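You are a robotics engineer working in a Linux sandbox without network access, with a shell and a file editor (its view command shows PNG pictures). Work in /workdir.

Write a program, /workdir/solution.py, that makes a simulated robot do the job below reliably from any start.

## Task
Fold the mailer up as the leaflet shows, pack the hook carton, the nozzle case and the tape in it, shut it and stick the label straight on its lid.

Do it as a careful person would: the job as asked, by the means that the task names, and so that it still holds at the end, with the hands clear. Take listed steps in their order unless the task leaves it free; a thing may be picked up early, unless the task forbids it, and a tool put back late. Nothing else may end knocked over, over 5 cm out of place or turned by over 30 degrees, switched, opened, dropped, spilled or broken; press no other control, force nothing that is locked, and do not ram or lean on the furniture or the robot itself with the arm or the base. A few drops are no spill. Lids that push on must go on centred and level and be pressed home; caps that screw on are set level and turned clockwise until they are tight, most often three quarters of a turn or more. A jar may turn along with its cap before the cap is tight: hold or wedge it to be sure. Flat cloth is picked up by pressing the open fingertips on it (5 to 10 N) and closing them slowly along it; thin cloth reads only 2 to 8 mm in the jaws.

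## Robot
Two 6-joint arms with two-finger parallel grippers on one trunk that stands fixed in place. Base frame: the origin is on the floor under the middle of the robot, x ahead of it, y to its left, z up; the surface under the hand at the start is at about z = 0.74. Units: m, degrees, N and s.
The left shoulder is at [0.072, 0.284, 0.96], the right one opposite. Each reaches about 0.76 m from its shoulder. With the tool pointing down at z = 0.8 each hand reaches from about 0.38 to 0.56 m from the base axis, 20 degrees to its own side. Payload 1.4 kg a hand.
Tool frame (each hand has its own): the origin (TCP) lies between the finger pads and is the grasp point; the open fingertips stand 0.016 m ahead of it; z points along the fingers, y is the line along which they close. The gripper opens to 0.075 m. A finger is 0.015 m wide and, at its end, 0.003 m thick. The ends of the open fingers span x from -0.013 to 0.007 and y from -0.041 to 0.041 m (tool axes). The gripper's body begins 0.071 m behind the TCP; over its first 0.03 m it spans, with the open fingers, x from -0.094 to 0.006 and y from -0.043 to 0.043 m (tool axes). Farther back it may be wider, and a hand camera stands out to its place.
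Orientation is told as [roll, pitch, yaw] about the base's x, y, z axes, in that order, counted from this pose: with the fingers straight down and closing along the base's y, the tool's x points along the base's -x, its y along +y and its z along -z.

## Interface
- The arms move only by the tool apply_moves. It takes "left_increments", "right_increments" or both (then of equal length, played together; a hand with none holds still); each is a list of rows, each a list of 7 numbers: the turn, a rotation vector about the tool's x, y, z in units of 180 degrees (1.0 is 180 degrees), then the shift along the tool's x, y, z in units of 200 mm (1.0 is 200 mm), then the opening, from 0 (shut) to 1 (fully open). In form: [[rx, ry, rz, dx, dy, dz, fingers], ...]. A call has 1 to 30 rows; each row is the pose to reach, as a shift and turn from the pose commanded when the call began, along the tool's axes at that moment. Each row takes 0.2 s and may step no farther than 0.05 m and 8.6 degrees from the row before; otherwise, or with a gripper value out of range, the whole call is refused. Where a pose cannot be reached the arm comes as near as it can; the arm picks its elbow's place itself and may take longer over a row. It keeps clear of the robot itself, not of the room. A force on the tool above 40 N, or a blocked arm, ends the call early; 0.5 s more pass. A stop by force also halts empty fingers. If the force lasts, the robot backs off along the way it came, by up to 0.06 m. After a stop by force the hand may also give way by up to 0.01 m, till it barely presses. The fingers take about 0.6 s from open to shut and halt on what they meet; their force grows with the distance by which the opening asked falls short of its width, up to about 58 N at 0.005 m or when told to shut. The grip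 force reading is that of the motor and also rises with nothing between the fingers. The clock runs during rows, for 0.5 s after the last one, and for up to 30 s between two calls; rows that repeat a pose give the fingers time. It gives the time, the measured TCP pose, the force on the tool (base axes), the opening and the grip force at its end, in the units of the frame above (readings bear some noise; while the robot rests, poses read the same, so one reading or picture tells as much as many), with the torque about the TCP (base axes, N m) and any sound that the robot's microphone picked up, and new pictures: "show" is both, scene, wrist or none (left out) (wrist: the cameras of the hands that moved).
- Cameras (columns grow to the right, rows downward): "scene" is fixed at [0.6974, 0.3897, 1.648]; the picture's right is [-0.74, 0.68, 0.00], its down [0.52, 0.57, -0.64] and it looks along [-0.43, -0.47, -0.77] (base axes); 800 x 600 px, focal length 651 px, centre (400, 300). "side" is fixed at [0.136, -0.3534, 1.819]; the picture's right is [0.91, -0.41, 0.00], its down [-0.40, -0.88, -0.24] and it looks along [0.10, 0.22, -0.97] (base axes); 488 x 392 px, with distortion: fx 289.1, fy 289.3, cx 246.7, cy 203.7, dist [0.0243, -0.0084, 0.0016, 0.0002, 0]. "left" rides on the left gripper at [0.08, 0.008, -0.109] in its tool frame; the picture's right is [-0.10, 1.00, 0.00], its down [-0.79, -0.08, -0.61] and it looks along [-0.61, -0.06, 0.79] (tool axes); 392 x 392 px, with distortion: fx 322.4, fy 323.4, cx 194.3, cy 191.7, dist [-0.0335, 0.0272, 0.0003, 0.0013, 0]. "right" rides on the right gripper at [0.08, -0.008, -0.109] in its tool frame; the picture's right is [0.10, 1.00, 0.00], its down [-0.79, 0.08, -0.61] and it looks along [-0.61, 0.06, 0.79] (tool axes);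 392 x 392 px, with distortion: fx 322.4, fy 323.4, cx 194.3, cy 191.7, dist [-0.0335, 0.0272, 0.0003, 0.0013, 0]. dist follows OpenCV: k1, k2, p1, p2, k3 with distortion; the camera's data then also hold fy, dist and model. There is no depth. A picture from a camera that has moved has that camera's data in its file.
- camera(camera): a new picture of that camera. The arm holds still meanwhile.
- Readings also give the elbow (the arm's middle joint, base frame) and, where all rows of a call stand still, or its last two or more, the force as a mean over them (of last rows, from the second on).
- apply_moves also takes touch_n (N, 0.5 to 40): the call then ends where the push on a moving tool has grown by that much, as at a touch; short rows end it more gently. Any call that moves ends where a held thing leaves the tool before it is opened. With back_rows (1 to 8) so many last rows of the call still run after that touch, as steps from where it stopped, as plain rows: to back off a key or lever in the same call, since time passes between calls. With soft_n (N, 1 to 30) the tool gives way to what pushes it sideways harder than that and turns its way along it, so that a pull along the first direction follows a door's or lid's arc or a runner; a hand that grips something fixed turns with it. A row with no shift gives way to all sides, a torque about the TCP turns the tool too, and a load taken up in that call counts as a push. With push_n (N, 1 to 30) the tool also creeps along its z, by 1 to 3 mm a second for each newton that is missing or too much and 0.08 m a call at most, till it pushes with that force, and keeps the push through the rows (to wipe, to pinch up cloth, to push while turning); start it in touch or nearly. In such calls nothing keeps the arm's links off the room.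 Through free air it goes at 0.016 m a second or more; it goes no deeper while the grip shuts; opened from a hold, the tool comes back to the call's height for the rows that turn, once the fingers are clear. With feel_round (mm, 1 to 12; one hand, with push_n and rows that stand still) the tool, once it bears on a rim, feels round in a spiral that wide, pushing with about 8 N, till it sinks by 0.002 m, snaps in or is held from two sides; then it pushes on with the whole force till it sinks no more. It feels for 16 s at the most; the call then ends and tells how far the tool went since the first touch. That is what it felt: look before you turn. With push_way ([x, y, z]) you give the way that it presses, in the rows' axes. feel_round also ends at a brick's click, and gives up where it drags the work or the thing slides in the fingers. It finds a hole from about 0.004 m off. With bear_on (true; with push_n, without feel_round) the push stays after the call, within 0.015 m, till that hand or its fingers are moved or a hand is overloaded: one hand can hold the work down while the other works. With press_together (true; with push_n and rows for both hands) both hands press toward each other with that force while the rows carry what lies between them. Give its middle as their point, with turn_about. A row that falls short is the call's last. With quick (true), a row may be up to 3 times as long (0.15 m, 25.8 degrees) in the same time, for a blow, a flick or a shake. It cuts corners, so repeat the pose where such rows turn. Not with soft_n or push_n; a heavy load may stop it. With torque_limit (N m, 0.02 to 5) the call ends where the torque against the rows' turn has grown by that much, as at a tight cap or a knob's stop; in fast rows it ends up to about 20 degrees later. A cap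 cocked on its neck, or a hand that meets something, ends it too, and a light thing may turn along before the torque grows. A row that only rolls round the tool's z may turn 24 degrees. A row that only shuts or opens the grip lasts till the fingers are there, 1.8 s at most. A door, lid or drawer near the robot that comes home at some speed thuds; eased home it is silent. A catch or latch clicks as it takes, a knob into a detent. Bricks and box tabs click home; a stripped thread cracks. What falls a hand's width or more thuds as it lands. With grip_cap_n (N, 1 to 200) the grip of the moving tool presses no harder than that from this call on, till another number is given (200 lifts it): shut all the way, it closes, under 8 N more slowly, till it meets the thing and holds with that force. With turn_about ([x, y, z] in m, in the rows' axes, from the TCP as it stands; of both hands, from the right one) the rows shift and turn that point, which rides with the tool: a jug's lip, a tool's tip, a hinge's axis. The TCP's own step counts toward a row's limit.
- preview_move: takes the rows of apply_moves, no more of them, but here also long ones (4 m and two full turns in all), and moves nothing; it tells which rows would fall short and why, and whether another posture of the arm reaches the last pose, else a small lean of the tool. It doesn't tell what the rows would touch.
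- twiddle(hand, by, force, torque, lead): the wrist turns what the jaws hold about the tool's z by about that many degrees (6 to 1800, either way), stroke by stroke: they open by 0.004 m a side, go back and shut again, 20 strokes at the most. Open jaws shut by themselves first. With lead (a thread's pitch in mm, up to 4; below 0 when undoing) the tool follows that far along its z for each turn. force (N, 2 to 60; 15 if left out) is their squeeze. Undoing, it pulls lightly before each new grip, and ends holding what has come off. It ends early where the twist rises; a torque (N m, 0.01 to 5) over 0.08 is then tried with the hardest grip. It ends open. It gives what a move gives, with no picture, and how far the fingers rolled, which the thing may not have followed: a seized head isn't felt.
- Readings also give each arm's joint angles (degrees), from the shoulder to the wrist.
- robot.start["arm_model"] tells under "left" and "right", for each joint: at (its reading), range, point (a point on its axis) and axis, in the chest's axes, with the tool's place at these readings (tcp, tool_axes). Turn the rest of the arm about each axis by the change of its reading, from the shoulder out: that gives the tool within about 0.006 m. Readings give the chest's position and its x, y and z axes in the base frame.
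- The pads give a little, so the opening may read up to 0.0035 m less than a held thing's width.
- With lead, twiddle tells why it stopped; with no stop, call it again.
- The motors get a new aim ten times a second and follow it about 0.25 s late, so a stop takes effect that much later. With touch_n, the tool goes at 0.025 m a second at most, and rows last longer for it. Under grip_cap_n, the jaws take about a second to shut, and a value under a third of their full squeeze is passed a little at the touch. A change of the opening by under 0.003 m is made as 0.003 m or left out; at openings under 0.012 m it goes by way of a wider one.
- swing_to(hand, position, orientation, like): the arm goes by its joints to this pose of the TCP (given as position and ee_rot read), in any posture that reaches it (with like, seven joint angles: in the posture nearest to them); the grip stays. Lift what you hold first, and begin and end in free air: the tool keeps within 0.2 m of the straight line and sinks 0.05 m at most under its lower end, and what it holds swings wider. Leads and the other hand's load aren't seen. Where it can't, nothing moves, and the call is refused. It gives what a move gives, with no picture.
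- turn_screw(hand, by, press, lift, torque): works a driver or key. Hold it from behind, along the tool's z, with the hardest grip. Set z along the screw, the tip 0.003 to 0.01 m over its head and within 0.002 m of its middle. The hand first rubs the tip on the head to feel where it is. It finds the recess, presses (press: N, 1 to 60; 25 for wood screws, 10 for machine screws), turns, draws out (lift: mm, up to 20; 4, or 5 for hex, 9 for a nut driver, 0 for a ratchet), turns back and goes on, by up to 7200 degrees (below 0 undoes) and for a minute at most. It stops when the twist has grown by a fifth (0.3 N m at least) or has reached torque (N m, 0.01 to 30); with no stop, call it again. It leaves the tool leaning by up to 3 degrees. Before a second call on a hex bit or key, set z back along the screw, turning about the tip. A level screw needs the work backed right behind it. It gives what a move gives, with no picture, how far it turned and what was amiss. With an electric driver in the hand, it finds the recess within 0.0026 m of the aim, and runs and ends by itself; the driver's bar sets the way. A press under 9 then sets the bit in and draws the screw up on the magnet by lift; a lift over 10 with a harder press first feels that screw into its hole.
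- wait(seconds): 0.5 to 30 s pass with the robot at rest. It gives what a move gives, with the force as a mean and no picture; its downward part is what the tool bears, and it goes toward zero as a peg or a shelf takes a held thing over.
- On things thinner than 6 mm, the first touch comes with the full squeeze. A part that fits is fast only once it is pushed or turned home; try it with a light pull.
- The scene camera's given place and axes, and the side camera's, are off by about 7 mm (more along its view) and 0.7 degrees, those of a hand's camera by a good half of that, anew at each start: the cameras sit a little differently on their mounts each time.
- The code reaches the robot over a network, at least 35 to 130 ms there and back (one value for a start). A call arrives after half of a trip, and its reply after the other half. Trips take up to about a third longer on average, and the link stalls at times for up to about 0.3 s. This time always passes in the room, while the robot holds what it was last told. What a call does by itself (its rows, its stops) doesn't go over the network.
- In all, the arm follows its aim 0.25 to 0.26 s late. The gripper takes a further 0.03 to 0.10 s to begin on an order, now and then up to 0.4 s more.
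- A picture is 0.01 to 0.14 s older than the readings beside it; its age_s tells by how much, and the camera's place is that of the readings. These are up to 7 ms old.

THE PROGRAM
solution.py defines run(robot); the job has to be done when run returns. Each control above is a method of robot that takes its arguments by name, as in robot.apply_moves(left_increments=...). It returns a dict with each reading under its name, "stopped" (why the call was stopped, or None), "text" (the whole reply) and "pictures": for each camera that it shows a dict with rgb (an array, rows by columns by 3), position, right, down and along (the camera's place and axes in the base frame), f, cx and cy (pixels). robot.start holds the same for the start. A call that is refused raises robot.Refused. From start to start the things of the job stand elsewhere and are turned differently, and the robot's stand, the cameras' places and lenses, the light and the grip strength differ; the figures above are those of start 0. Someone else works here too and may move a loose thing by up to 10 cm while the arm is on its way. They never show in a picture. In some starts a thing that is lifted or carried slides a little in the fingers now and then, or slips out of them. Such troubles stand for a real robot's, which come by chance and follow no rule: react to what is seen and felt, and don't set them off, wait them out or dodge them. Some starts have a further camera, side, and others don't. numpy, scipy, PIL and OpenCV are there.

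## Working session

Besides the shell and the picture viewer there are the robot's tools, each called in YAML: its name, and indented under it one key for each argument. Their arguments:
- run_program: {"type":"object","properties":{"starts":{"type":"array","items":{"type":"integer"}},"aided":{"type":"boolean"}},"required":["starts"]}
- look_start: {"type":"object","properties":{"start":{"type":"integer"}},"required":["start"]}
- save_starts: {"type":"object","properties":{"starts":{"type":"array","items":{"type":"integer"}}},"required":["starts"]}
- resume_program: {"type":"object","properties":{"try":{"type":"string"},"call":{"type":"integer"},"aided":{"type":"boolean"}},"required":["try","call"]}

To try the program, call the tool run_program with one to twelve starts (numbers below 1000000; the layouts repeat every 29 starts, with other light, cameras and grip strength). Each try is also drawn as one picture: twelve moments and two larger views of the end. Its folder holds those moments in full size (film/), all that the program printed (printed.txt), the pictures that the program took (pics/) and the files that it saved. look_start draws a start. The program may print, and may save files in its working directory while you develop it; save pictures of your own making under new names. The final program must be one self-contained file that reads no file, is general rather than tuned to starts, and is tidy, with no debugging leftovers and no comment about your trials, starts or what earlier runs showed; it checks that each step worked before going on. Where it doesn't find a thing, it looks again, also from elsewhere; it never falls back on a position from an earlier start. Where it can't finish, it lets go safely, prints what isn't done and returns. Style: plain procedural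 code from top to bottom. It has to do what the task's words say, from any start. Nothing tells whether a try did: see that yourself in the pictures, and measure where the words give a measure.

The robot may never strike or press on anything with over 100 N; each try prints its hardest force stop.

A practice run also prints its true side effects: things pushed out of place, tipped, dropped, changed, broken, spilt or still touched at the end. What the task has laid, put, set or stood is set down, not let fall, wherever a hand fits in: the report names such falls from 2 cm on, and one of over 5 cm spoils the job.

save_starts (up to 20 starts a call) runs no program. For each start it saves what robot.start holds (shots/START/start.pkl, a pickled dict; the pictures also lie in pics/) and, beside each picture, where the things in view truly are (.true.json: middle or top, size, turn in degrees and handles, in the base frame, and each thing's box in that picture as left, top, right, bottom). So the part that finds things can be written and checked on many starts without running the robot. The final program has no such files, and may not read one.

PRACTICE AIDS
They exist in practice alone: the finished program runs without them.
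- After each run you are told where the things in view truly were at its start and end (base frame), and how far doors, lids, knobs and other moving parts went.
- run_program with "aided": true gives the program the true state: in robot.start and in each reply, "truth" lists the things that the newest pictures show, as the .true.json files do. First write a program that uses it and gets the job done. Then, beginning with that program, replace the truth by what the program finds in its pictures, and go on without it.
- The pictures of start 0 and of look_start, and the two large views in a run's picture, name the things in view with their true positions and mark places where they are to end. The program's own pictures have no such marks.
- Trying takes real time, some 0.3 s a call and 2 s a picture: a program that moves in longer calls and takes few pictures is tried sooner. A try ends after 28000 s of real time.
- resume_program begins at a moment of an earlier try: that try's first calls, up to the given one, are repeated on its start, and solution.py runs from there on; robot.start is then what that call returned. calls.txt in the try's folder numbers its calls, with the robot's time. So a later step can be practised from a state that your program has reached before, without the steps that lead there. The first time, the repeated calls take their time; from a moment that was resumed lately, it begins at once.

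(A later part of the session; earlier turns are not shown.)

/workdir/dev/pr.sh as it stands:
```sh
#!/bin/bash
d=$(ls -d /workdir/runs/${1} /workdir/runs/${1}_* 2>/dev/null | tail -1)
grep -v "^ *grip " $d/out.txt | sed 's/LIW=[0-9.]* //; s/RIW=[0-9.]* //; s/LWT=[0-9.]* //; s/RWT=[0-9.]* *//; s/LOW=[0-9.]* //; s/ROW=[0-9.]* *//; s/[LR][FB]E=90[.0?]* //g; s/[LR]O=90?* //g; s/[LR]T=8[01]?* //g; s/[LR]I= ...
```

```bash
cd /workdir && dev/pr.sh 130_start126 | sed -n '/CK 4/,$p'
```

```text
CK 4 call 493 t 650.5 wall 1609
crease_lid:1 c498 t654 (384 -35 2) moved -0 -0 0 err [-1.1 -0.6 -0.4] tilt 0.5 sh 0.96 
lean l tip [-22.6 93.6 41.1] lag [ 39.3 -21. 30.8] rot [ -5.2 -10. 1.8] F [ 0.6 -2.1 18.5] op 8.6 
crease_lid:5 c512 t669 (447 -36 -0) moved -3 -1 -0 err [-1.3 0.1 -0.1] tilt 0.3 sh 0.98 
peak BW=86.0 FW=89.3 LFE=89.5 L=-38.5 RLW=-15.2 TF=131.6
 l tip [-19.7 95. 41.2] lag [ 39.5 -20.6 30.9] rot [ -5.2 -10.1 1.8] F [ 0.4 -1.7 17.7] op 8.9 
 r tip [105.4 -49.9 142.9] lag [-2.2 0.1 13.3] rot [ 0.5 -2.8 1.2] F [ 0.6 -1. 5.2] op 2.2 
crease_lid:8 c526 t694 (446 -36 -1) moved -0 1 -0 err [-1.4 0.5 -0.3] tilt 0.7 sh 0.98 lid=-4/-6 flap=75/76
lean l tip [-18.2 93.2 43. ] lag [ 30.4 -16.2 24.4] rot [-4.2 -8. 1.4] F [ 0.4 -0.3 18.1] op 8.6 
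fold_wing:3 c536 t703 (403 5 -1) moved -2 0 -1 err [-0.8 0.4 -0.3] tilt 0.5 sh 0.97 
fold_wing:7 c548 t722 (404 5 -1) moved 1 0 -0 err [-1.1 0.6 -0.3] tilt 0.7 sh 0.99 RW=50/50
squeezed FW=89.5 LFE=89.5 L=-6.9 RLW=157.5 
 r tip [ 54.6 -61.4 114.3] lag [-0.7 -3.4 -1.3] rot [-1.1 0.5 -0.5] F [ 0. -1. 0.6] op 11.3 
fold_wing:10 c559 t739 (405 5 -1) moved 1 0 0 err [-1.5 0.1 -0.6] tilt 0.7 sh 0.98 RW=87/86
STOP out of reach
SHORT out of reach ["right hand out of reach, approached as far as the arm can: row 1 (row 1: the arm would meet the robot's body; short by 
STOP out of reach
SHORT out of reach ["right hand out of reach, approached as far as the arm can: row 1 (row 1: the arm would meet the robot's body; short by 
lean r tip [-40.7 -92.1 42.6] lag [ 0. -0. 0.] rot [0. 0. 0.] F [ 0.1 -0.5 12.8] op 8.6 right hand out of reach, approached as far as the ar
fold_wing:3 c579 t761 (386 -148 -0) moved -19 -3 -0 err [-0.7 -0.9 -0.2] tilt 0.7 sh 0.98 
fold_wing:7 c591 t780 (386 -148 -1) moved 0 -0 -0 err [-1.3 -1.3 -0.2] tilt 0.9 sh 0.96 LW=51/50
squeezed FW=89.5 LLW=163.2 L=-7.6 RFE=89.7 RLW=85.4 TF=75.9
 l tip [ 55.1 58.3 114.7] lag [-1. 0.3 -0.9] rot [0.1 0.3 0.2] F [0.5 1. 0.4] op 10.8 
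fold_wing:10 c602 t797 (386 -148 -1) moved -0 -0 -0 err [-1.5 -1.4 -0.3] tilt 0.7 sh 0.97 LW=89/89
CK 5 call 602 t 796.7 wall 2016
close:6 c616 t811 (393 -91 -18) moved -22 -19 -1 err [-0.3 -0.7 -0. ] tilt 0.6 sh 0.99 flap=76/76
1 90 BW=89.7 FW=89.3 LLW=88.7 L=-12.6 RFE=89.5 RLW=51.0 TF=76.1
 r tip [ 20.4 -10.4 130.1] lag [-15. -10.4 -39.8] rot [-5.1 7.1 0.7] F [-3.4 -2. 0.9] op 49.4 
5 102 BW=89.7 FW=89.3 LLW=88.7 L=-11.7 RFE=89.5 RLW=46.5 TF=76.1
 r tip [ 9.5 -10.1 118.2] lag [-18.5 -10.1 -38.6] rot [-5.1 7.2 1. ] F [-0.8 -1.6 0.3] op 49.4 
8 115 BW=89.7 FW=89.3 LLW=88.7 L=-10.4 RFE=89.5 RLW=37.1 TF=76.3
 r tip [ 3.9 -12.1 108.3] lag [-20. -12.1 -38.5] rot [-4.9 7.8 0.8] F [-2.4 -2.4 0.7] op 41.6 
14 118 BW=89.7 FW=89.3 LLW=88.7 L=-9.3 RFE=89.5 RLW=17.3 TF=80.1
 r tip [ -3.1 -11. 111.2] lag [-18.9 -11. -36.2] rot [-4.9 7.4 0.7] F [ 4.4 3.6 -0.3] op 41.6 
27 118 BW=89.7 FW=89.3 LLW=88.7 L=-8.3 RFE=89.5 RLW=-3.0 TF=88.1
 r tip [-23.3 -13.1 104.1] lag [-21.6 -13.1 -33. ] rot [-5.2 7.7 0.6] F [ 0.9 -0.7 1.3] op 41.3 
40 118 BW=89.7 FW=89.3 LLW=88.7 L=-7.0 RFE=89.5 RLW=-16.8 TF=101.4
 r tip [-38.3 -15.5 92.2] lag [-22.5 -15.5 -29.5] rot [-4.9 7.4 0.3] F [0.7 0.5 2. ] op 41.6 
52 118 BW=89.7 FW=89.4 LLW=88.7 L=-6.9 RFE=89.5 RLW=9.2 TF=76.4
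 r tip [-50.8 -17.9 73.3] lag [-27.4 -17.9 -30.1] rot [-5.2 8. 0.6] F [0.1 0.4 1.9] op 38.6 
63 118 BW=89.5 FW=89.4 LLW=88.7 L=-12.5 RFE=89.5 RLW=10.8 TF=73.0
 r tip [-56.4 -18.7 58.8] lag [-29.5 -18.7 -30. ] rot [-5.1 7.7 0.6] F [0.9 1.1 1.3] op 38.3 
72 BW=89.5 FW=89.4 LLW=88.7 L=-8.8 RFE=89.5 RLW=11.2 TF=68.9
 r tip [-76.5 -18.2 59.9] lag [-28.6 -18.2 -26.9] rot [-5.1 7.9 0.8] F [-1.5 -2.5 2.1] op 45.4 
home BW=89.5 FW=89.4 LLW=88.7 L=-6.0 RFE=89.5 RLW=11.2 TF=60.0
 r tip [-89.6 -21.8 5.5] lag [-36.7 -21.8 -22. ] rot [-4.7 7.8 0.8] F [ 0.2 0.8 12.4] op 45.4 
wide search, share 0.16
wide search, share 0.16
wide search, share 0.16
close:9 c671 t864 (393 -91 -18) moved 0 0 0 err [ 80.6 -167.6 52.8] tilt 0.1 sh 0.27 lid=90/-6 flap=89/60 RW=89/11
FAILED the mailer is not seen as it should be
```

```bash
cd /workdir && wc -l src/*.py && cat src/a_base.py
```

```text
  259 src/a_base.py
  242 src/b_cam.py
  114 src/c_frame.py
   49 src/d_model.py
  234 src/d_see.py
  121 src/d_spot.py
  110 src/d_z_place.py
   95 src/e_walls.py
  255 src/f_sides.py
  156 src/g_pack.py
  184 src/h_lid.py
  152 src/i_label.py
   29 src/z_run.py
 2000 total
"""Fold a roll-end mailer, pack three things in it, shut it and label it.

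Lengths are in metres unless a name or comment says mm; angles are in degrees.
The mailer's frame has its origin on the table under the middle of the base panel,
u toward the lid, v to the left and z up.
"""
import re
from collections import namedtuple
from types import SimpleNamespace

import cv2
import numpy as np
from scipy.ndimage import map_coordinates
from scipy.optimize import least_squares
from scipy.spatial.transform import Rotation

HANDS = ("left", "right")
SIGN = {"left": 1, "right": -1}
TABLE = 0.74
JAW = 0.075
STIFFNESS = 4.5  # of an arm against an upward push at its stiffest, N per mm
JOINT_STIFFNESS = np.array([250, 350, 170, 15, 14, 11])  # N m per radian
X, Y, Z = np.eye(3)
DOWN = np.diag([-1.0, 1.0, -1.0])
TIP = np.array([0.0, 0.0, 0.016])
LIMITS = np.array([[-148, 173], [-88, 118], [25, 175], [-88, 88], [2, 178], [-118, 118]], float)
UPPER_ARM, FOREARM, WRIST_LINK = 0.264, (0.245, 0.06), 0.074
WRIST = np.array([-0.044, 0.0, -0.1663])

S = SimpleNamespace()


class Failed(Exception):
    """A step that did not work and cannot be made good."""


# ---------------------------------------------------------------- geometry

def turn(axis, degrees):
    """Rotation matrix about a unit axis."""
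    return cv2.Rodrigues(np.asarray(axis, float) * np.radians(degrees))[0]


def turn_of(R):
    """Rotation vector of a matrix, in degrees."""
    return Rotation.from_matrix(R).as_rotvec(degrees=True)


def unit(v):
    return np.asarray(v, float) / np.linalg.norm(v)


def from_angles(angles):
    return Rotation.from_euler("xyz", angles, degrees=True).as_matrix() @ DOWN


# ---------------------------------------------------------------- arms

def joints(hand, p, R):
    """Joint angles for a tool pose; beyond the arm's length, those of the stretched arm."""
    s = SIGN[hand]
    wrist = p + R @ WRIST - [0.06, 0.3 * s, 0.96]
    heading = np.arctan2(wrist[1], wrist[0])
    out = np.array([np.cos(heading), np.sin(heading), 0.0])
    across = np.array([-out[1], out[0], 0.0])
    pitch = np.arctan2(R[:, 2] @ out, R[2, 2]) % (2 * np.pi)
    link = np.sin(pitch) * out + np.cos(pitch) * Z
    hinge = np.cos(pitch) * -out + np.sin(pitch) * Z
    end = wrist - WRIST_LINK * link
    r, h, fore = end @ out - 0.02, end[2], np.hypot(*FOREARM)
    cosine = (r * r + h * h - UPPER_ARM ** 2 - fore ** 2) / (2 * UPPER_ARM * fore)
    bend = np.arccos(np.clip(cosine, -1, 1))
    shoulder = np.arctan2(r, h) - np.arctan2(fore * np.sin(bend), UPPER_ARM + fore * np.cos(bend))
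    elbow = bend + np.arctan2(FOREARM[1], FOREARM[0])
    lean = np.pi / 2 + s * np.arcsin(np.clip(R[:, 2] @ across, -1, 1))
    roll = s * np.arctan2(-R[:, 1] @ hinge, -R[:, 0] @ hinge)
    return np.degrees([-s * heading, shoulder, elbow, pitch - shoulder - elbow, lean, roll])


def arm_chain(hand, q):
    """Points along the arm from its shoulder to its wrist at these joint angles, and the tool's axes."""
    s = SIGN[hand]
    R = turn(Z, -s * q[0])
    chain = [np.array([0.06, 0.3 * s, 0.96]) + 0.02 * R[:, 0]]
    for angle, bulge, link in zip(q[1:4], (0, FOREARM[1], 0.055), (UPPER_ARM * Z, FOREARM[0] * Z - FOREARM[1] * X, WRIST_LINK * Z)):
        R = R @ turn(Y, angle)
        chain += [chain[-1] + R @ [-bulge, 0, 0.06], chain[-1] + R @ link]
    return chain, R @ turn(X, -s * (q[4] - 90)) @ turn(Z, -s * q[5])


def tool_pose(hand, q):
    chain, R = arm_chain(hand, q)
    return chain[-1] - R @ WRIST, R


def room(hand, p, R):
    """Degrees left to the nearest joint limit at this pose."""
    q = joints(hand, p, R)
    return min((q - LIMITS[:, 0]).min(), (LIMITS[:, 1] - q).min())


def leeway(hand, p, R):
    """Spare mm between the gripper or its camera and the robot's platform and shoulders; joint limits count likewise."""
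    points = p + np.array([[-0.044, 0, -0.09], [-0.044, 0, -0.16], [-0.044, 0, -0.2], [0.07, 0, -0.12]]) @ R.T
    points[:, 1] = np.abs(points[:, 1])
    gaps = [np.linalg.norm(np.maximum(np.abs(points - centre) - half, 0), axis=1)
            for centre, half in (([0, 0, 0.82], [0.15, 0.432, 0.03]), ([0.06, 0.3, 0.92], [0.05, 0.05, 0.08]))]
    return min(4 * (room(hand, *read_pose(hand, p, R)) - 3), (1000 * np.array(gaps) - [68, 68, 68, 50]).min())


def within_reach(hand, choices, what):
    """Of (poses, result) pairs, the first result whose poses all have leeway, or else the one that lacks least."""
    best = (-12, None)
    for poses, result in choices:
        least = min(leeway(hand, *pose[:2]) for pose in poses)
        if least > 0:
            return result
        best = max(best, (least, result), key=lambda choice: choice[0])
    if best[1] is None:
        raise Failed("the %s is out of reach" % what)
    return best[1]


def true_pose(hand, p, R, errors=None):
    """Where the tool really is when the motors read this pose.

    The errors are six joint offsets, a shift of the arm's foot (mm) and the sag of two joints.
    """
    e = S.errors[hand] if errors is None else errors
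    q = joints(hand, p, R)
    beyond = p - tool_pose(hand, q)[0] if q[2] < LIMITS[2, 0] else 0
    q = q + e[:6]
    q[2] += e[9] * np.sin(np.radians(q[1] + q[2]))
    q[3] += e[10] * np.sin(np.radians(q[1] + q[2] + q[3]))
    p, R = tool_pose(hand, q)
    return p + beyond + e[6:9] / 1000, R


def read_pose(hand, p, R):
    """The pose to command so that the tool really gets to this one."""
    aim_p, aim_R = p, R
    for _ in range(3):
        got_p, got_R = true_pose(hand, aim_p, aim_R)
        aim_p, aim_R = aim_p + p - got_p, R @ got_R.T @ aim_R
    return aim_p, Rotation.from_matrix(aim_R).as_matrix()


def reading(hand):
    return np.array(S.last[hand + "_position"]), from_angles(S.last[hand + "_ee_rot"])


def where(hand):
    """The true pose of the TCP now."""
    return true_pose(hand, *reading(hand))


def aim(hand):
    """The true pose that the hand was last sent to."""
    return true_pose(hand, *S.command[hand])


def rows_between(ways, step, swing):
    """Cut each hand's list of (place, axes, opening) into equally many short rows; low over the table they are shorter."""
    rows = {hand: [] for hand in ways}
    now = {hand: aim(hand) for hand in ways}
    for index in range(max(len(way) for way in ways.values())):
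        goal = {hand: way[min(index, len(way) - 1)] for hand, way in ways.items()}
        shift = {hand: goal[hand][0] - now[hand][0] for hand in ways}
        spin = {hand: turn_of(goal[hand][1] @ now[hand][1].T) for hand in ways}
        stride = min(step, 0.02) if min(goal[hand][0][2] for hand in ways) < TABLE + 0.1 else step
        count = max(max(np.linalg.norm(shift[h]) / stride, np.linalg.norm(spin[h]) / swing) for h in ways)
        count = max(1, int(np.ceil(count - 0.01)))
        for hand in ways:
            for part in np.arange(1, count + 1) / count:
                pose = now[hand][0] + part * shift[hand], turn(spin[hand], part) @ now[hand][1]
                rows[hand].append((*read_pose(hand, *pose), goal[hand][2]))
            now[hand] = goal[hand][:2]
    return rows


def send(rows, **options):
    """One call of up to 30 rows. Tells why it stopped early, if it did."""
    increments = {}
    for hand in rows:
        p0, R0 = S.command[hand]
        increments[hand + "_increments"] = [
            [*(turn_of(R0.T @ R) / 180), *(R0.T @ (p - p0) / 0.2), float(np.clip(opening / JAW, 0, 1))]
            for p, R, opening in rows[hand]]
    S.last = S.robot.apply_moves(**increments, **options)
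    S.heard += re.findall(r"click|thud", S.last["text"])
    stopped = S.last["stopped"]
    for hand in rows:
        p, R, S.opening[hand] = rows[hand][-1]
        short = hand + " hand out of reach" in S.last["text"]
        S.command[hand] = reading(hand) if S.last["stopped"] or short else (p, R)
        stopped = "out of reach" if short else stopped
    if S.last["stopped"]:
        # A stop also takes the load off the idle hand, which may be holding the mailer down.
        for hand in set(HANDS) - set(rows):
            before, S.command[hand] = aim(hand), reading(hand)
            if np.linalg.norm(before[0] - aim(hand)[0]) > 0.004 and "left the tool" in stopped:
                send(rows_between({hand: [(*before, S.opening[hand])]}, 0.01, 5))
    return stopped


def move(ways, step=0.035, swing=7.5, rest=0, **options):
    """Take one or both hands through their waypoints; False if they stopped or fell short.

    Whatever slips off the fingers ends a call; the move then goes on.
    """
    rows = rows_between(ways, step, swing)
    rows = {hand: way + way[-1:] * rest for hand, way in rows.items()}
    while all(rows.values()):
        S.stopped = send({hand: way[:30] for hand, way in rows.items()}, **options)
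        slipped = re.search(r"row (\d+).*left the tool", S.stopped or "")
        if slipped:
            ahead = {hand: way[int(slipped[1]) - 1:] for hand, way in rows.items()}
            rows = rows_between({hand: [(*true_pose(hand, p, R), opening) for p, R, opening in way]
                                 for hand, way in ahead.items()}, step, swing)
        elif S.stopped:
            return False
        else:
            rows = {hand: way[30:] for hand, way in rows.items()}
    return True


def go(hand, p, R, opening=None, **options):
    return move({hand: [(p, R, S.opening[hand] if opening is None else opening)]}, **options)


def travel(goals, **options):
    """Take hands through free air to their waypoints by turning each joint evenly."""
    ways = {}
    for hand, (p, R, opening) in goals.items():
        between = np.linspace(joints(hand, *aim(hand)), joints(hand, p, R), 5)[1:-1]
        ways[hand] = [(*tool_pose(hand, q), opening) for q in between] + [(p, R, opening)]
    return move(ways, step=0.045, **options)


def park_pose(hand):
    return np.array([0.29, 0.38 * SIGN[hand], 0.97]), DOWN, S.opening[hand]


def park(*hands):
    travel({hand: park_pose(hand) for hand in hands})


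def begin(robot):
    S.robot, S.last, S.heard = robot, robot.start, []
    S.command = {hand: reading(hand) for hand in HANDS}
    S.opening = {hand: S.last[hand + "_opening"] for hand in HANDS}
    S.errors = {hand: np.zeros(17) for hand in HANDS}
    S.fixed = {name: camera_of(picture) for name, picture in robot.start["pictures"].items() if name not in HANDS}
    S.folds, S.locked, S.mount = dict.fromkeys(HINGES, 0.0), set(), {}
    for hand in HANDS:
        camera, (p, R) = camera_of(robot.start["pictures"][hand]), reading(hand)
        S.mount[hand] = camera._replace(p=R.T @ (camera.p - p), R=R.T @ camera.R)
```

```bash
cd /workdir && cat src/c_frame.py src/g_pack.py
```

```text
# ---------------------------------------------------------------- poses in the mailer's frame

def stance(yaw=0.0, ahead=0.0, out=0.0):
    """Axes of the left tool in the mailer's frame.

    From pointing down with the camera toward the robot, it is turned about the vertical (90 puts the camera
    inward), leans outward and then points so far ahead.
    """
    return turn(Y, -ahead) @ turn(X, -out) @ turn(Z, yaw) @ DOWN


def at(hand, point, axes, opening=0.0, finger=0, pose=None):
    """Waypoint that puts the fingertips (or with finger 1 or -1, that one's pad) at a point.

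    Point and opening are in mm, in the frame of the mailer or of the given pose. All is told as for the left hand
    and mirrored for the right.
    """
    origin, frame = frame_of(S.pose if pose is None else pose)
    mirror = np.diag([1, SIGN[hand], 1])
    p = (np.array(point) - finger * opening / 2 * axes[:, 1]) / 1000 - axes @ TIP
    return origin + frame @ mirror @ p, frame @ mirror @ axes @ mirror, opening / 1000


def trace(hand, way, pose=None, **options):
    """Take the fingertips along waypoints, each given as for at()."""
    return move({hand: [at(hand, *stop, pose=pose) for stop in way]}, **options)


def polar(angle, along, above=0.0):
    """Level distance from a crease and height of a point on a panel that is folded up by this angle."""
    c, s = np.cos(np.radians(angle)), np.sin(np.radians(angle))
    return along * c - above * s, 1.5 + along * s + above * c


def lag(hand):
    """How far the fingertips are held back from where they were sent (mm, told as for the left hand)."""
    (p, R), (aim_p, aim_R) = where(hand), aim(hand)
    return frame_of(S.pose)[1].T @ (p + R @ TIP - aim_p - aim_R @ TIP) * 1000 * [1, SIGN[hand], 1]


def tip_height(hand):
    p, R = where(hand)
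    return ((p + R @ TIP)[2] - TABLE) * 1000


def bear_down(force, *hands):
    """Lower or raise the hands till each presses down with about that force."""
    for _ in range(14):
        missing = {hand: force - S.last[hand + "_ft_force"][2] for hand in hands}
        if max(map(abs, missing.values())) < 2.5:
            break
        if min(map(tip_height, hands)) < -15:
            raise Failed("there is no table under the hand")
        move({hand: [(aim(hand)[0] - Z * missing[hand] / STIFFNESS / 1000, aim(hand)[1], S.opening[hand])]
              for hand in hands}, step=0.005)


def lean_on(hand, force=16):
    """Press what the hand holds straight down on the table, by loading each joint with its share of the force."""
    q, missing = joints(hand, *reading(hand)), Z * force
    slopes = np.array([tool_pose(hand, q + 0.01 * e)[0] - tool_pose(hand, q)[0] for e in np.eye(6)]) / np.radians(0.01)
    for _ in range(3):
        q = q - np.degrees(slopes @ missing / JOINT_STIFFNESS)
        go(hand, *true_pose(hand, *tool_pose(hand, q)), step=0.01, swing=3)
        missing = Z * (force - S.last[hand + "_ft_force"][2]) * 0.7
        if missing[2] < 2.5:
            break
    rep("lean", hand)  #dev


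def hold(hand, u, v, axes):
    """Pin the card to the table with the fingertips."""
    travel({hand: at(hand, (u, v, 70), axes)})
    trace(hand, [((u, v, 14), axes)])
    trace(hand, [((u, v, 3), axes)], step=0.006)
    bear_down(13, hand)


def feel_table(hand, stop):
    """Press a fingertip on the table at this stop, and tell how far over the stop the table is felt (mm)."""
    point, *rest = stop
    trace(hand, [(np.add(point, [0, 0, 12]), *rest)])
    trace(hand, [stop], step=0.005)
    start = tip_height(hand) - lag(hand)[2]
    bear_down(13, hand)
    return tip_height(hand) - start


def lift_edge(hand, u, v, length, top=48, opening=55):
    """Pry a flat side panel off the table: one pad pushes on its cut edge and takes it up briskly by friction.

    While the edge is on the pad it holds the fingers back, which tells that it came along.
    """
    def pad(out, z):
        return (u, v + out, z), stance(0, 3, 8), opening, 1

    trace(hand, [pad(10, 50)])
    for push in (14, 17, 11, 20):
        floor = feel_table(hand, pad(10, 0))
        trace(hand, [pad(9, floor - 0.5), pad(-push, floor - 0.5)], step=0.005)
        arc = [polar(angle, length) for angle in np.linspace(0, top, 4)[1:]]
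        trace(hand, [pad(out - length - push, floor + z - 2.5) for out, z in arc], step=0.02)
        held = lag(hand)[1] > 6.5
        print("lift: floor %.1f held %.1f" % (floor, lag(hand)[1]))  #dev
        trace(hand, [pad(12, 45)])
        if held:
            return
    raise Failed("a panel does not come off the table")


def pause(seconds):
    S.last = S.robot.wait(seconds=seconds)


# ---------------------------------------------------------------- packing

# Length and width of each thing, and how far to the right of the mailer's middle it goes (mm).
GOODS = {"hook carton": (75, 48, -50), "nozzle case": (62, 40, 0), "tape": (49, 49, 50)}
BESIDE = (-40, 215, 125)  # where the hand passes the standing lid on its way between tray and mailer
Grasp = namedtuple("Grasp", "p R lean by_ends width over")


def heading_of(place):
    return np.degrees(np.arctan2(place[1] + 0.3, place[0] - 0.06))


def choose_grasp(name, place):
    """A way to take a thing at this x, y and yaw by two sides, and the place from which the hand then sees it.

    The hand leans as it has to under the standing lid; the less it leans, the nearer to its end it takes the thing.
    Where need be it comes a little askew, and the jaws turn the thing straight. The last resort is an upright hand.
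    """
    yaws = [heading_of(place) + k for k in (0, 20, -20, 40, -40, 65, -65, 90, -90)] if name == "tape" else [place[2], place[2] + 180]
    choices = []
    for skews, leans in (((0,), (32, 36, 40, 28, 24)), ((12, -12, 22, -22), (32, 40, 48, 24)),
                         ((0, 12, -12, 22, -22), (18, 12)), ((0, -12, 12), (0,))):
        choices += [(yaw, skew, lean, False) for skew in skews for lean in leans for yaw in yaws]
        if name == "nozzle case" and skews == (0,):
            choices += [(yaw + 90, 0, lean, True) for lean in (32, 36, 40, 24, 16) for yaw in yaws]
    grasps = []
    for yaw, skew, lean, by_ends in choices:
        R, ahead = turn(Z, yaw + skew) @ stance(0, lean), min(2, 1.3 * lean - 39) - 0.4 * (GOODS[name][0] - 62)
        ahead = 4 if name == "tape" or by_ends or not lean else ahead
        tip = np.r_[place[:2], TABLE + 0.01] + ahead / 1000 * turn(Z, yaw)[:, 0]
        for sight in (turn(Z, yaw + skew) @ stance(0, angle) for angle in (lean, lean / 2, 0)):
            grasps.append(Grasp(tip - R @ TIP, R, lean, by_ends, GOODS[name][0 if by_ends else 1], (tip - 0.115 * sight[:, 2], sight)))
    return within_reach("right", [([(grasp.p, grasp.R), grasp.over], grasp) for grasp in grasps], name)


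def holds(width):
    return abs(S.last["right_opening"] * 1000 - width + 1) < 6


def pick(name):
    """Find a thing, take it gently by two sides and lift it. Gives the grasp, or None if it was missed.

    A thing that only an upright hand reaches is just turned across the arm's way, for the next attempt.
    """
    place = search(name)
    for _ in range(4):
        grasp = choose_grasp(name, place)
        travel({"right": (*grasp.over, JAW)})
        before, (score, place) = place, spot(look("right"), name, place, 0.13, 0.001)
        print("close look %.2f" % score, None if place is None else (place - before) * [1000, 1000, 1])  #dev
        if score < 0.5:
            park("right")
            place = search(name)
        elif np.linalg.norm((place - before)[:2]) < 0.015:
            break
    grasp = choose_grasp(name, place)
    judge(name, place)  #dev
    p, R, opening = grasp.p, grasp.R, min(JAW, grasp.width / 1000 + 0.027)
    travel({"right": (*grasp.over, JAW)})
    go("right", p + Z * 0.025, R, opening, step=0.025)
    go("right", p, R, step=0.008)
    go("right", p, R, 0, rest=6, grip_cap_n=12)
    rep("gripped %d %s" % (grasp.lean, grasp.by_ends), "right")  #dev
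    if not grasp.lean:
        R = turn(Z, heading_of(place) - 55) @ DOWN
        go("right", p + Z * 0.002, R)
    elif holds(grasp.width):
        go("right", p + Z * 0.04, R, step=0.015)
        go("right", *grasp.over)
        return grasp if holds(grasp.width) else None
    go("right", *aim("right"), opening, rest=2)
    go("right", p + Z * 0.1, R)
    return None


def set_down(u, v, axes, opening):
    """Lower the held thing the last bit onto the mailer's floor, let go and take the hand out."""
    trace("right", [((u, v, 13), axes)], step=0.005)
    rep("down", "right")  #dev
    trace("right", [((u, v, 13), axes, opening)], rest=2)
    trace("right", [((u, v, 32), axes, opening)], step=0.008)
    trace("right", [((u - 3, v * 0.7, 60), axes, opening), ((u - 15, v * 0.6, 115), axes, opening)])


def put_in(name, grasp):
    """Take the held thing to its place in the mailer. Beside a wall the hand leans away from it."""
    v = GOODS[name][2]
    axes = stance(-90, 0, grasp.lean) if grasp.by_ends else leaning(-v / 4.7, grasp.lean)
    u = 0 if grasp.by_ends else min(8, 1.3 * grasp.lean - 35)
    travel({"right": at("right", BESIDE, axes)})
    trace("right", [((u - 15, v * 0.6, 110), axes)])
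    if holds(grasp.width):
        trace("right", [((u, v * 0.7, 60), axes), ((u, v, 25), axes)], step=0.015)
        set_down(u, v, axes, grasp.width + 6)


def put_right(name, u, v, yaw):
    """Take a thing that has dropped into the mailer by its sides again, and move it to its place."""
    _, width, goal = GOODS[name]
    tip, slope = np.clip(u, -7, 10), np.tan(np.radians(yaw))
    v, opening = v + (tip - u) * slope, min(75, width * np.hypot(1, slope) + 16 * abs(slope) + 12)
    v = np.clip(v, opening / 2 - 80, 80 - opening / 2)
    axes = leaning(-v / 4.7, 32)
    travel({"right": at("right", (tip - 12, v * 0.6, 115), axes, opening)})
    trace("right", [((tip, v * 0.7, 60), axes, opening), ((tip, v, 36), axes, opening)], step=0.015)
    trace("right", [((tip, v, 15), axes, opening)], step=0.005)
    rep("beside", "right")  #dev
    if tip_height("right") < 21:
        trace("right", [((tip, v, 13), axes)], rest=6, grip_cap_n=12)
    rep("regripped", "right")  #dev
    if holds(width):
        end, upright = min(tip + 7 - u, 16), leaning(-goal / 4.7, 32)
        trace("right", [((tip, v, 18), axes), ((end, goal, 20), upright)], step=0.01)
        return set_down(end, goal, upright, width + 6)
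    trace("right", [((tip, v, 15), axes, opening)], rest=2)
    trace("right", [((tip, v, 36), axes, opening), ((tip, v * 0.7, 60), axes, opening), ((tip - 12, v * 0.6, 115), axes, opening)])


def seen_inside(name):
    """A thing's u, v (mm) and yaw in the mailer, mirrored as for the right hand; None if it is not in it."""
    views = locate("right", viewpoint="above")
    score, place = max((spot(view, name, S.pose, 0.11, 0.002) for view in views.values()), key=lambda found: found[0])
    print("packed", name, "%.2f" % score, None if place is None else local(np.r_[place[:2], TABLE])[:2])  #dev
    show_items()  #dev
    if score < 0.4:
        return None
    u, v = (place - S.pose)[:2] @ turn(Z, S.pose[2])[:2, :2] * [1000, -1000]
    yaw = 0 if name == "tape" else (S.pose[2] - place[2] + 90) % 180 - 90
    return (u, v, yaw) if abs(u) < 38 and abs(v) < 70 else None


def pack_thing(name):
    """Tells whether it got in. A thing that lies far off its place would be in the way of the next or of the flap."""
    grasp = pick(name)
    if not grasp:
        return False
    put_in(name, grasp)
    place = seen_inside(name)
    for _ in range(2):
        if place and abs(place[2]) < 40 and (abs(place[0] - 7) > 15 or abs(place[1] - GOODS[name][2]) > 11):
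            put_right(name, *place)
            place = seen_inside(name)
    return place is not None


def pack():
    for name in GOODS:
        for _ in range(5):
            packed = pack_thing(name)
            park("right")
            if packed:
                break
        else:
            raise Failed("the %s does not get into the mailer" % name)
```

```bash
cd /workdir && cat src/f_sides.py src/e_walls.py
```

```text
# ---------------------------------------------------------------- ears and side walls

def let_go(hand, opening, back):
    """Take the load off, open the jaws so wide and draw them back so far (mm)."""
    p, R = where(hand)
    go(hand, p, R)
    go(hand, p, R, opening / 1000, rest=2, grip_cap_n=200)
    go(hand, p - R[:, 2] * back / 1000, R)


def turned(hand, point, axis, angle):
    """Waypoint that turns the hand about a line of the mailer's frame."""
    origin, frame = frame_of(S.pose)
    centre, spin, (p, R) = origin + frame @ point / 1000, turn(frame @ axis, angle), aim(hand)
    return centre + spin @ (p - centre), spin @ R, S.opening[hand]


def tilt_front_wall(hand, angle):
    move({hand: [turned(hand, [-54, 0, 1.5], Y, angle - S.folds["front"])]}, swing=3)
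    S.folds["front"] = angle


def shift_mailer(hand, pose):
    """Take the load off the mailer, which this hand holds, and slide it to a new pose."""
    for _ in range(2):
        go(hand, *where(hand))
    p, R = where(hand)
    spin = turn(Z, pose[2] - S.pose[2])
    go(hand, frame_of(pose)[0] + spin @ (p - frame_of(S.pose)[0]), spin @ R, step=0.015, swing=4)
    S.pose = np.array(pose, float)
    go(hand, *where(hand))


def take_front_wall(hand):
    angle = S.folds["front"]
    ahead, z = polar(angle, 46.5)
    point, axes = np.array([-54 - ahead, 60, z]), stance(-90, 90 - angle, 26)
    trace(hand, [(point - 60 * axes[:, 2] + [0, 0, 50], axes, 45), (point - 50 * axes[:, 2], axes, 45)])
    trace(hand, [(point, axes, 45)], step=0.02)
    trace(hand, [(point, axes, 0)], rest=3)
    if not pinches_card(hand):
        raise Failed("the front wall is not caught")


def insist(hand, stop, most=30):
    """Make up for what the arm gives under a springy load at this stop."""
    for _ in range(2):
        extra = -lag(hand)
        trace(hand, [(stop[0] + extra * min(1, most / np.linalg.norm(extra)), *stop[1:])], step=0.01)


# The hand's stance at each bend of an ear; behind the back ear it leans far out, to pass under the lid's wing.
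EAR_STANCES = {"back": {0: (0, 0, 58), 45: (15, 14, 61), 65: (32, 36, 58), 81: (38, 52, 46), 97: (32, 54, 30), 138: (15, 51, 24)},
               "front": {0: (-45, 20, 20), 45: (0, 25, 35), 90: (-15, 28, 35), 138: (-60, 10, 45)}}


def fold_ear(hand, wall, peak):
    """Push an ear round from behind with the shut fingertips, so far that it springs back to square.

    They slide toward the ear's end meanwhile, so that their friction keeps the wall drawn upright.
    """
    def stop(bend, along, off=5):
        R, p = placings({wall: upright, "left %s ear" % wall: bend})["left %s ear" % wall]
        stances = EAR_STANCES[wall]
        angles = [np.interp(bend, list(stances), column) for column in zip(*stances.values())]
        return R @ [83 if wall == "back" else -83, 90 + along, -off] + p, stance(*angles), 0

    upright = S.folds[wall] if wall == "front" else (S.folds[wall] + 85) / 2
    first = min(S.folds["%s %s ear" % (hand, wall)], 60)
    point, axes, _ = stop(first, 30, off=22)
    trace(hand, [(point + [0, 40, 70], axes), (point + [0, 35, 5], axes), (point, axes)])
    way = [stop(bend, np.interp(bend, [0, 70, peak], [32, 28, 40])) for bend in np.linspace(first, peak, 10)]
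    trace(hand, way, step=0.015)
    insist(hand, way[-1])
    pause(3)
    trace(hand, [stop(125, 43), stop(105, 48), stop(90, 52), stop(70, 45, off=14)], step=0.015)
    point, axes, _ = stop(70, 45, off=14)
    trace(hand, [(point + [0, 45, 60], axes)])


LOCKED_SIDE = {"outer": 89.6, "top": 81, "inner": 98.5, "front ear": 89.5, "back ear": 89.5}


def on_inner_wall(outer, roll, along, u=0.0):
    """Point on the outer face of the left inner wall, so far from its crease."""
    R, p = placings({"left outer": outer, "left top": roll / 2, "left inner": roll / 2})["left inner"]
    return R @ [u, 165.1 + along, 0] + p


def leaning(out, ahead):
    """Axes of a tool that points ahead and keeps its pads level along u."""
    return turn(X, -out) @ stance(0, ahead)


def raise_side(hand):
    """Take the flat side panel up by its cut edge and crease its outer wall, which springs half way back."""
    def edge(out, z):
        return (0, 227.3 + out, z), stance(0, 3, 8), 55, 1

    def face(outer, roll, along, out, ahead, opening):
        return on_inner_wall(outer, roll, along) + [0, 0, floor - 1], leaning(out, ahead), opening, 1

    trace(hand, [((20, 220, 130), stance(0, 3, 25), 55), edge(10, 50)])
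    floor = feel_table(hand, edge(10, 0))
    trace(hand, [edge(9, floor - 0.5), edge(-14, floor - 0.5)], step=0.005)
    trace(hand, [face(3, 10, 48, 8, 3, 55), face(8, 20, 48, 12, 3, 55), face(15, 25, 48, 20, 3, 55)], step=0.02)
    trace(hand, [face(30, 30, 48, 35, 10, 55), face(45, 30, 48, 40, 15, 50), face(60, 30, 48, 40, 20, 45),
                 face(75, 30, 48, 40, 25, 45), face(90, 35, 48, 40, 25, 45)], step=0.02)
    trace(hand, [face(60, 20, 48, 40, 20, 45), face(30, 10, 55, 45, 15, 55), face(25, 0, 90, 45, 15, 55)], step=0.02)


def pinch_ears(hand):
    """Stand the back wall up by its ear, then take both ears of this side where their ends meet.

    A light pinch that slides down them draws the back wall the rest of the way.
    """
    def on_ear(angle, v, opening, back=0):
        R, p = placings({"back": angle})["back"]
        axes = turn(Y, 90 - angle) @ leaning(0, 44)
        return R @ [81, v, 23] + p - back * axes[:, 2], axes, opening

    axes, angle = leaning(0, 40), S.folds["back"]
    trace(hand, [((0, 190, 170), leaning(20, 25), 28), ((-5, 94, 130), leaning(0, 30), 28)])
    if angle < 80:
        trace(hand, [on_ear(angle, 94, 28, 60)])
        trace(hand, [on_ear(angle, 94, 28)], step=0.02)
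        trace(hand, [on_ear(angle, 91, 0)], rest=3)
        trace(hand, [on_ear(a, 90, 0) for a in np.linspace(angle, 92, 5)[1:]])
        trace(hand, [on_ear(88, 92, 28)], rest=2)
        locate(worked={"back": 78, hand + " back ear": 78})
    else:
        trace(hand, [((14, 94, 80), axes, 28)])
    trace(hand, [((11, 93, 22), axes, 28)], step=0.015)
    trace(hand, [((11, 90, 22), axes, 0)], rest=6, grip_cap_n=8)
    level = where(hand)[0][2] - (86.5 - S.folds["back"]) / 900
    for _ in range(6):
        missing = where(hand)[0][2] - level
        if missing < 0.001:
            break
        go(hand, aim(hand)[0] - Z * (missing + 0.001), aim(hand)[1], step=0.004)
    locate(worked={"back": 87, hand + " back ear": 91, hand + " front ear": 91})
    go(hand, *aim(hand), rest=3, grip_cap_n=200)
    lean_on(hand)


def straddle_side(hand):
    """Push the side wall up and over the ears, and open the jaws astride it. Tells whether it stayed upright.

    The inner finger keeps moving inward while the jaws open, or its friction would drag the wall back out.
    """
    def face(outer, roll, along, out, ahead):
        axes = leaning(out, ahead)
        return on_inner_wall(outer, max(roll, bent), along, -10) + 3 * axes[:, 1], axes, 0, -1

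    bent = S.folds[hand + " top"] + S.folds[hand + " inner"] - 8
    under = face(np.clip(S.folds[hand + " outer"] - 17, 8, 25), 3, 45, 50, 15)
    clear = under[0][1] + 24
    trace(hand, [((-10, clear, 120), leaning(40, 15), 0), ((-10, clear, under[0][2] + 2), leaning(50, 15), 0), under])
    trace(hand, [face(25, 8, 45, 50, 15), face(45, 15, 45, 50, 15), face(70, 20, 40, 45, 20), face(90, 35, 35, 35, 28),
                 face(90, 60, 34, 18, 28), face(90, 80, 34, -4, 28)], step=0.02)
    trace(hand, [((-10, v, 77), leaning(-8, 28), opening, -1) for v, opening in np.linspace((57, 10), (41, 70), 7)], rest=1)
    trace(hand, [((-10, 43, 58), leaning(0, 28), 68, -1)], step=0.008)
    rep("astride", hand)  #dev
    return lag(hand)[1] < 8


def roll_side(hand):
    """Roll the side wall in and squeeze it. A light pinch that slides down then draws the tabs home."""
    axes = leaning(0, 28)
    for _ in range(3):
        if straddle_side(hand):
            break
        trace(hand, [((-10, 110, 130), axes, 68)])
        locate(hand, worked={hand + " outer": 40, hand + " top": 55, hand + " inner": 5})
    else:
        raise Failed("the %s side wall does not stay up" % hand)
    trace(hand, [((-10, 49, 43), axes, 56, -1)], step=0.008)
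    trace(hand, [((-8, v, z), axes, opening, -1) for v, z, opening in ((59, 31, 42), (73, 22, 26))], step=0.008)
    S.heard.clear()
    for u, z in ((-8, 24), (0, 18), (-12, 20), (0, 16)):
        trace(hand, [((u, 90, z), axes, 0)], rest=3, grip_cap_n=200)
        rep("squeezed", hand)  #dev
        if pinches_card(hand):
            trace(hand, [((u, 90, z - 2), axes, 0)], rest=3, grip_cap_n=10)
            trace(hand, [((u, 90, 2), axes, 0)], step=0.004)
        if "click" in S.heard:
            locked = {hand + " " + panel: angle for panel, angle in LOCKED_SIDE.items()}
            S.folds.update(locked, front=89.5, back=89)
            return S.locked.update(locked)
        trace(hand, [((u, 86, 26), axes, 30)], step=0.008)
    raise Failed("the %s side wall does not lock" % hand)


def hold_side(hand):
    """Pinch the finished side wall, the hand leaning well back out of the other one's way."""
    axes = leaning(0, 44)
    trace(hand, [((-5, 90, 20), leaning(0, 28), 24)], rest=2, grip_cap_n=200)
    trace(hand, [((8, 90, 22), axes, 24)])
    trace(hand, [((8, 90, 22), axes, 0)], rest=3)
    lean_on(hand)


def prepare_side(hand):
    """Fold both ears of a side in and take its wall off the table, while the other hand holds the front wall."""
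    locate(hand, worked={"front": 81})
    for wall in ("back", "front"):
        ear = "%s %s ear" % (hand, wall)
        for peak in (146, 154, 160):
            fold_ear(hand, wall, peak)
            locate(hand, worked={ear: 79, "back": 65})
            if S.folds[ear] > 67:
                break
        else:
            raise Failed("the %s does not stay in" % ear)
    for _ in range(3):
        raise_side(hand)
        locate(hand, worked={hand + " outer": 43, hand + " top": 6})
        if S.folds[hand + " outer"] > 25:
            return
    raise Failed("the %s side wall does not come up" % hand)


def prepare_sides():
    tilt_front_wall("left", 82)
    shift_mailer("left", (S.home, free_y("right side", [(S.home, 0)], -0.09, 0.12), 0))
    lean_on("left")
    prepare_side("right")
    park("right")
    shift_mailer("left", (S.home, free_y("left side", [(S.home, 0)], -0.15, 0.06), 0))
    locate("right")
    take_front_wall("right")
    let_go("left", 45, 70)
    lean_on("right")
    prepare_side("left")


def lock_sides():
    tilt_front_wall("right", 87)
    locate("left", worked={"front": 87})
    pinch_ears("left")
    let_go("right", 45, 70)
    locate("right", worked={"front": 88})
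    roll_side("right")
    hold_side("right")
    let_go("left", 28, 80)
    locate("left")
    roll_side("left")
    let_go("left", 30, 80)
    park("left")
    shift_mailer("right", (0.39, free_y("box", [(0.39, 0)], -0.01, 0.04), 0))
    let_go("right", 30, 80)
    locate("right")
    park("right")


# ---------------------------------------------------------------- front and back wall

def ear_grip(wall, angle, bend, slant, opening=0.0, back=0.0):
    """Stop that pinches the ear of the front or back wall, the hand slanting toward the wall's upper edge."""
    s = 1 if wall == "back" else -1
    uv = np.array([92 * s, 113]) + back * turn(Z, -s * slant)[:2, 1]
    return grip("left %s ear" % wall, {wall: angle, "left %s ear" % wall: bend}, uv, s * slant, opening)


def carry(hand, way, **options):
    """Go through (mailer's pose, stop) pairs, taking the mailer along."""
    waypoints = []
    for pose, stop in way:
        S.pose = np.array(pose, float)
        waypoints.append(at(hand, *stop))
    move({hand: waypoints}, **options)


def pinches_card(hand):
    return 0.0008 < S.last[hand + "_opening"] < 0.014


def take_ear(wall, slant):
    """Pry the right ear of a flat wall off the table and pinch it."""
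    u, ear = 78 if wall == "back" else -78, "right %s ear" % wall
    pin = stance(-90, 5 if wall == "back" else 15, 20)
    point, axes, _ = ear_grip(wall, 0, 45, slant)
    locate("left")
    hold("left", u, 55, pin)
    locate("right")
    for _ in range(3):
        if S.folds[ear] < 14:
            lift_edge("right", u, 139.5, 49.5)
        higher = max(3, polar(S.folds[ear], 49.5)[1] - point[2])
        trace("right", [(point + [0, 55, 35], axes, 34), (point + [0, 52, higher], axes, 34)])
        if trace("right", [(point + [0, 26, higher], axes, 34), (point + [0, 0, 3], axes, 34)], step=0.013):
            trace("right", [(point, axes, 0)], rest=3)
            rep("ear", "right")  #dev
            if pinches_card("right"):
                trace("left", [((u, 55, 70), pin)])
                return park("left")
        trace("right", [(point + [0, 12, 5], axes, 34), (point + [0, 52, 10], axes, 34)])
        locate("right", worked={ear: 22})
    raise Failed("the %s wall's ear is not caught" % wall)


def raise_back_wall(y):
    """Carry the blank by the ear to where the hand has room, take a new grip and fold the wall well over."""
    trace("right", [ear_grip("back", angle, 50, 0) for angle in (0, 15, 30, 42, 54)], step=0.015)
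    carry("right", [((0.35, y, -15), ear_grip("back", 54, 50, 0))], step=0.015)
    pause(2)
    trace("right", [ear_grip("back", 40, 45, 0), ear_grip("back", 26, 34, 0)], step=0.015)
    trace("right", [ear_grip("back", 26, 34, 0, 20)], rest=2)
    locate("left", worked={"back": 23, "right back ear": 28})
    park("left")
    trace("right", [ear_grip("back", 24, 40, 40, 20)])
    trace("right", [ear_grip("back", 24, 40, 40)], rest=3)
    rep("ear", "right")  #dev
    way = [((x, y, yaw), ear_grip("back", angle, bend, 40)) for angle, bend, x, yaw in [
        (40, 48, 0.35, -12), (60, 40, 0.36, -8), (80, 20, 0.38, -4), (100, 0, 0.39, 0), (120, -8, 0.39, 0),
        (135, -12, 0.39, 0), (143, -13, 0.39, 0)]]
    carry("right", way, step=0.015)
    pause(3)
    carry("right", way[:2:-1] + [((max(0.43, S.edge + 0.105), y, 13 + 50 * y), ear_grip("back", 86, 10, 40))], step=0.015)
    trace("right", [ear_grip("back", 86, 10, 40, 25)], rest=3)
    trace("right", [ear_grip("back", 86, 10, 40, 25, 55)])
    trace("right", [((-5, 195, 115), stance(-20, 12, 18), 55)])
    locate("right", worked={"back": 77, "right back ear": 3, "right wing": -10})
    if S.folds["back"] < 60:
        raise Failed("the back wall does not stand")


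def raise_front_wall(y):
    """Fold the front wall over by its ear, stand it upright and hand it to the left hand."""
    way = [((x, y, yaw + 50 * y), ear_grip("front", angle, bend, 45)) for angle, bend, x, yaw in [
        (30, 45, 0.43, 14), (60, 30, 0.41, 14), (80, 15, 0.39, 14), (100, 3, 0.37, 14), (120, -6, 0.35, 18)]]
    carry("right", way, step=0.015)
    pause(5)
    carry("right", [way[-2], ((S.home, y, 0), ear_grip("front", 92, 15, 45))], step=0.015)
    locate("left", worked={"front": 90, "right front ear": 10, "back": 72})
    if S.folds["front"] < 55:
        raise Failed("the front wall does not stand")
    take_front_wall("left")
    let_go("right", 25, 55)
    trace("right", [((-60, 190, 130), stance(0, 3, 25), 25)])


def raise_walls():
    take_ear("back", 0)
    y = free_y("walls", [(0.35, -15), (0.43, 14), (0.35, 18)], -0.11, 0.09)
    raise_back_wall(y)
    take_ear("front", 45)
    raise_front_wall(y)
```

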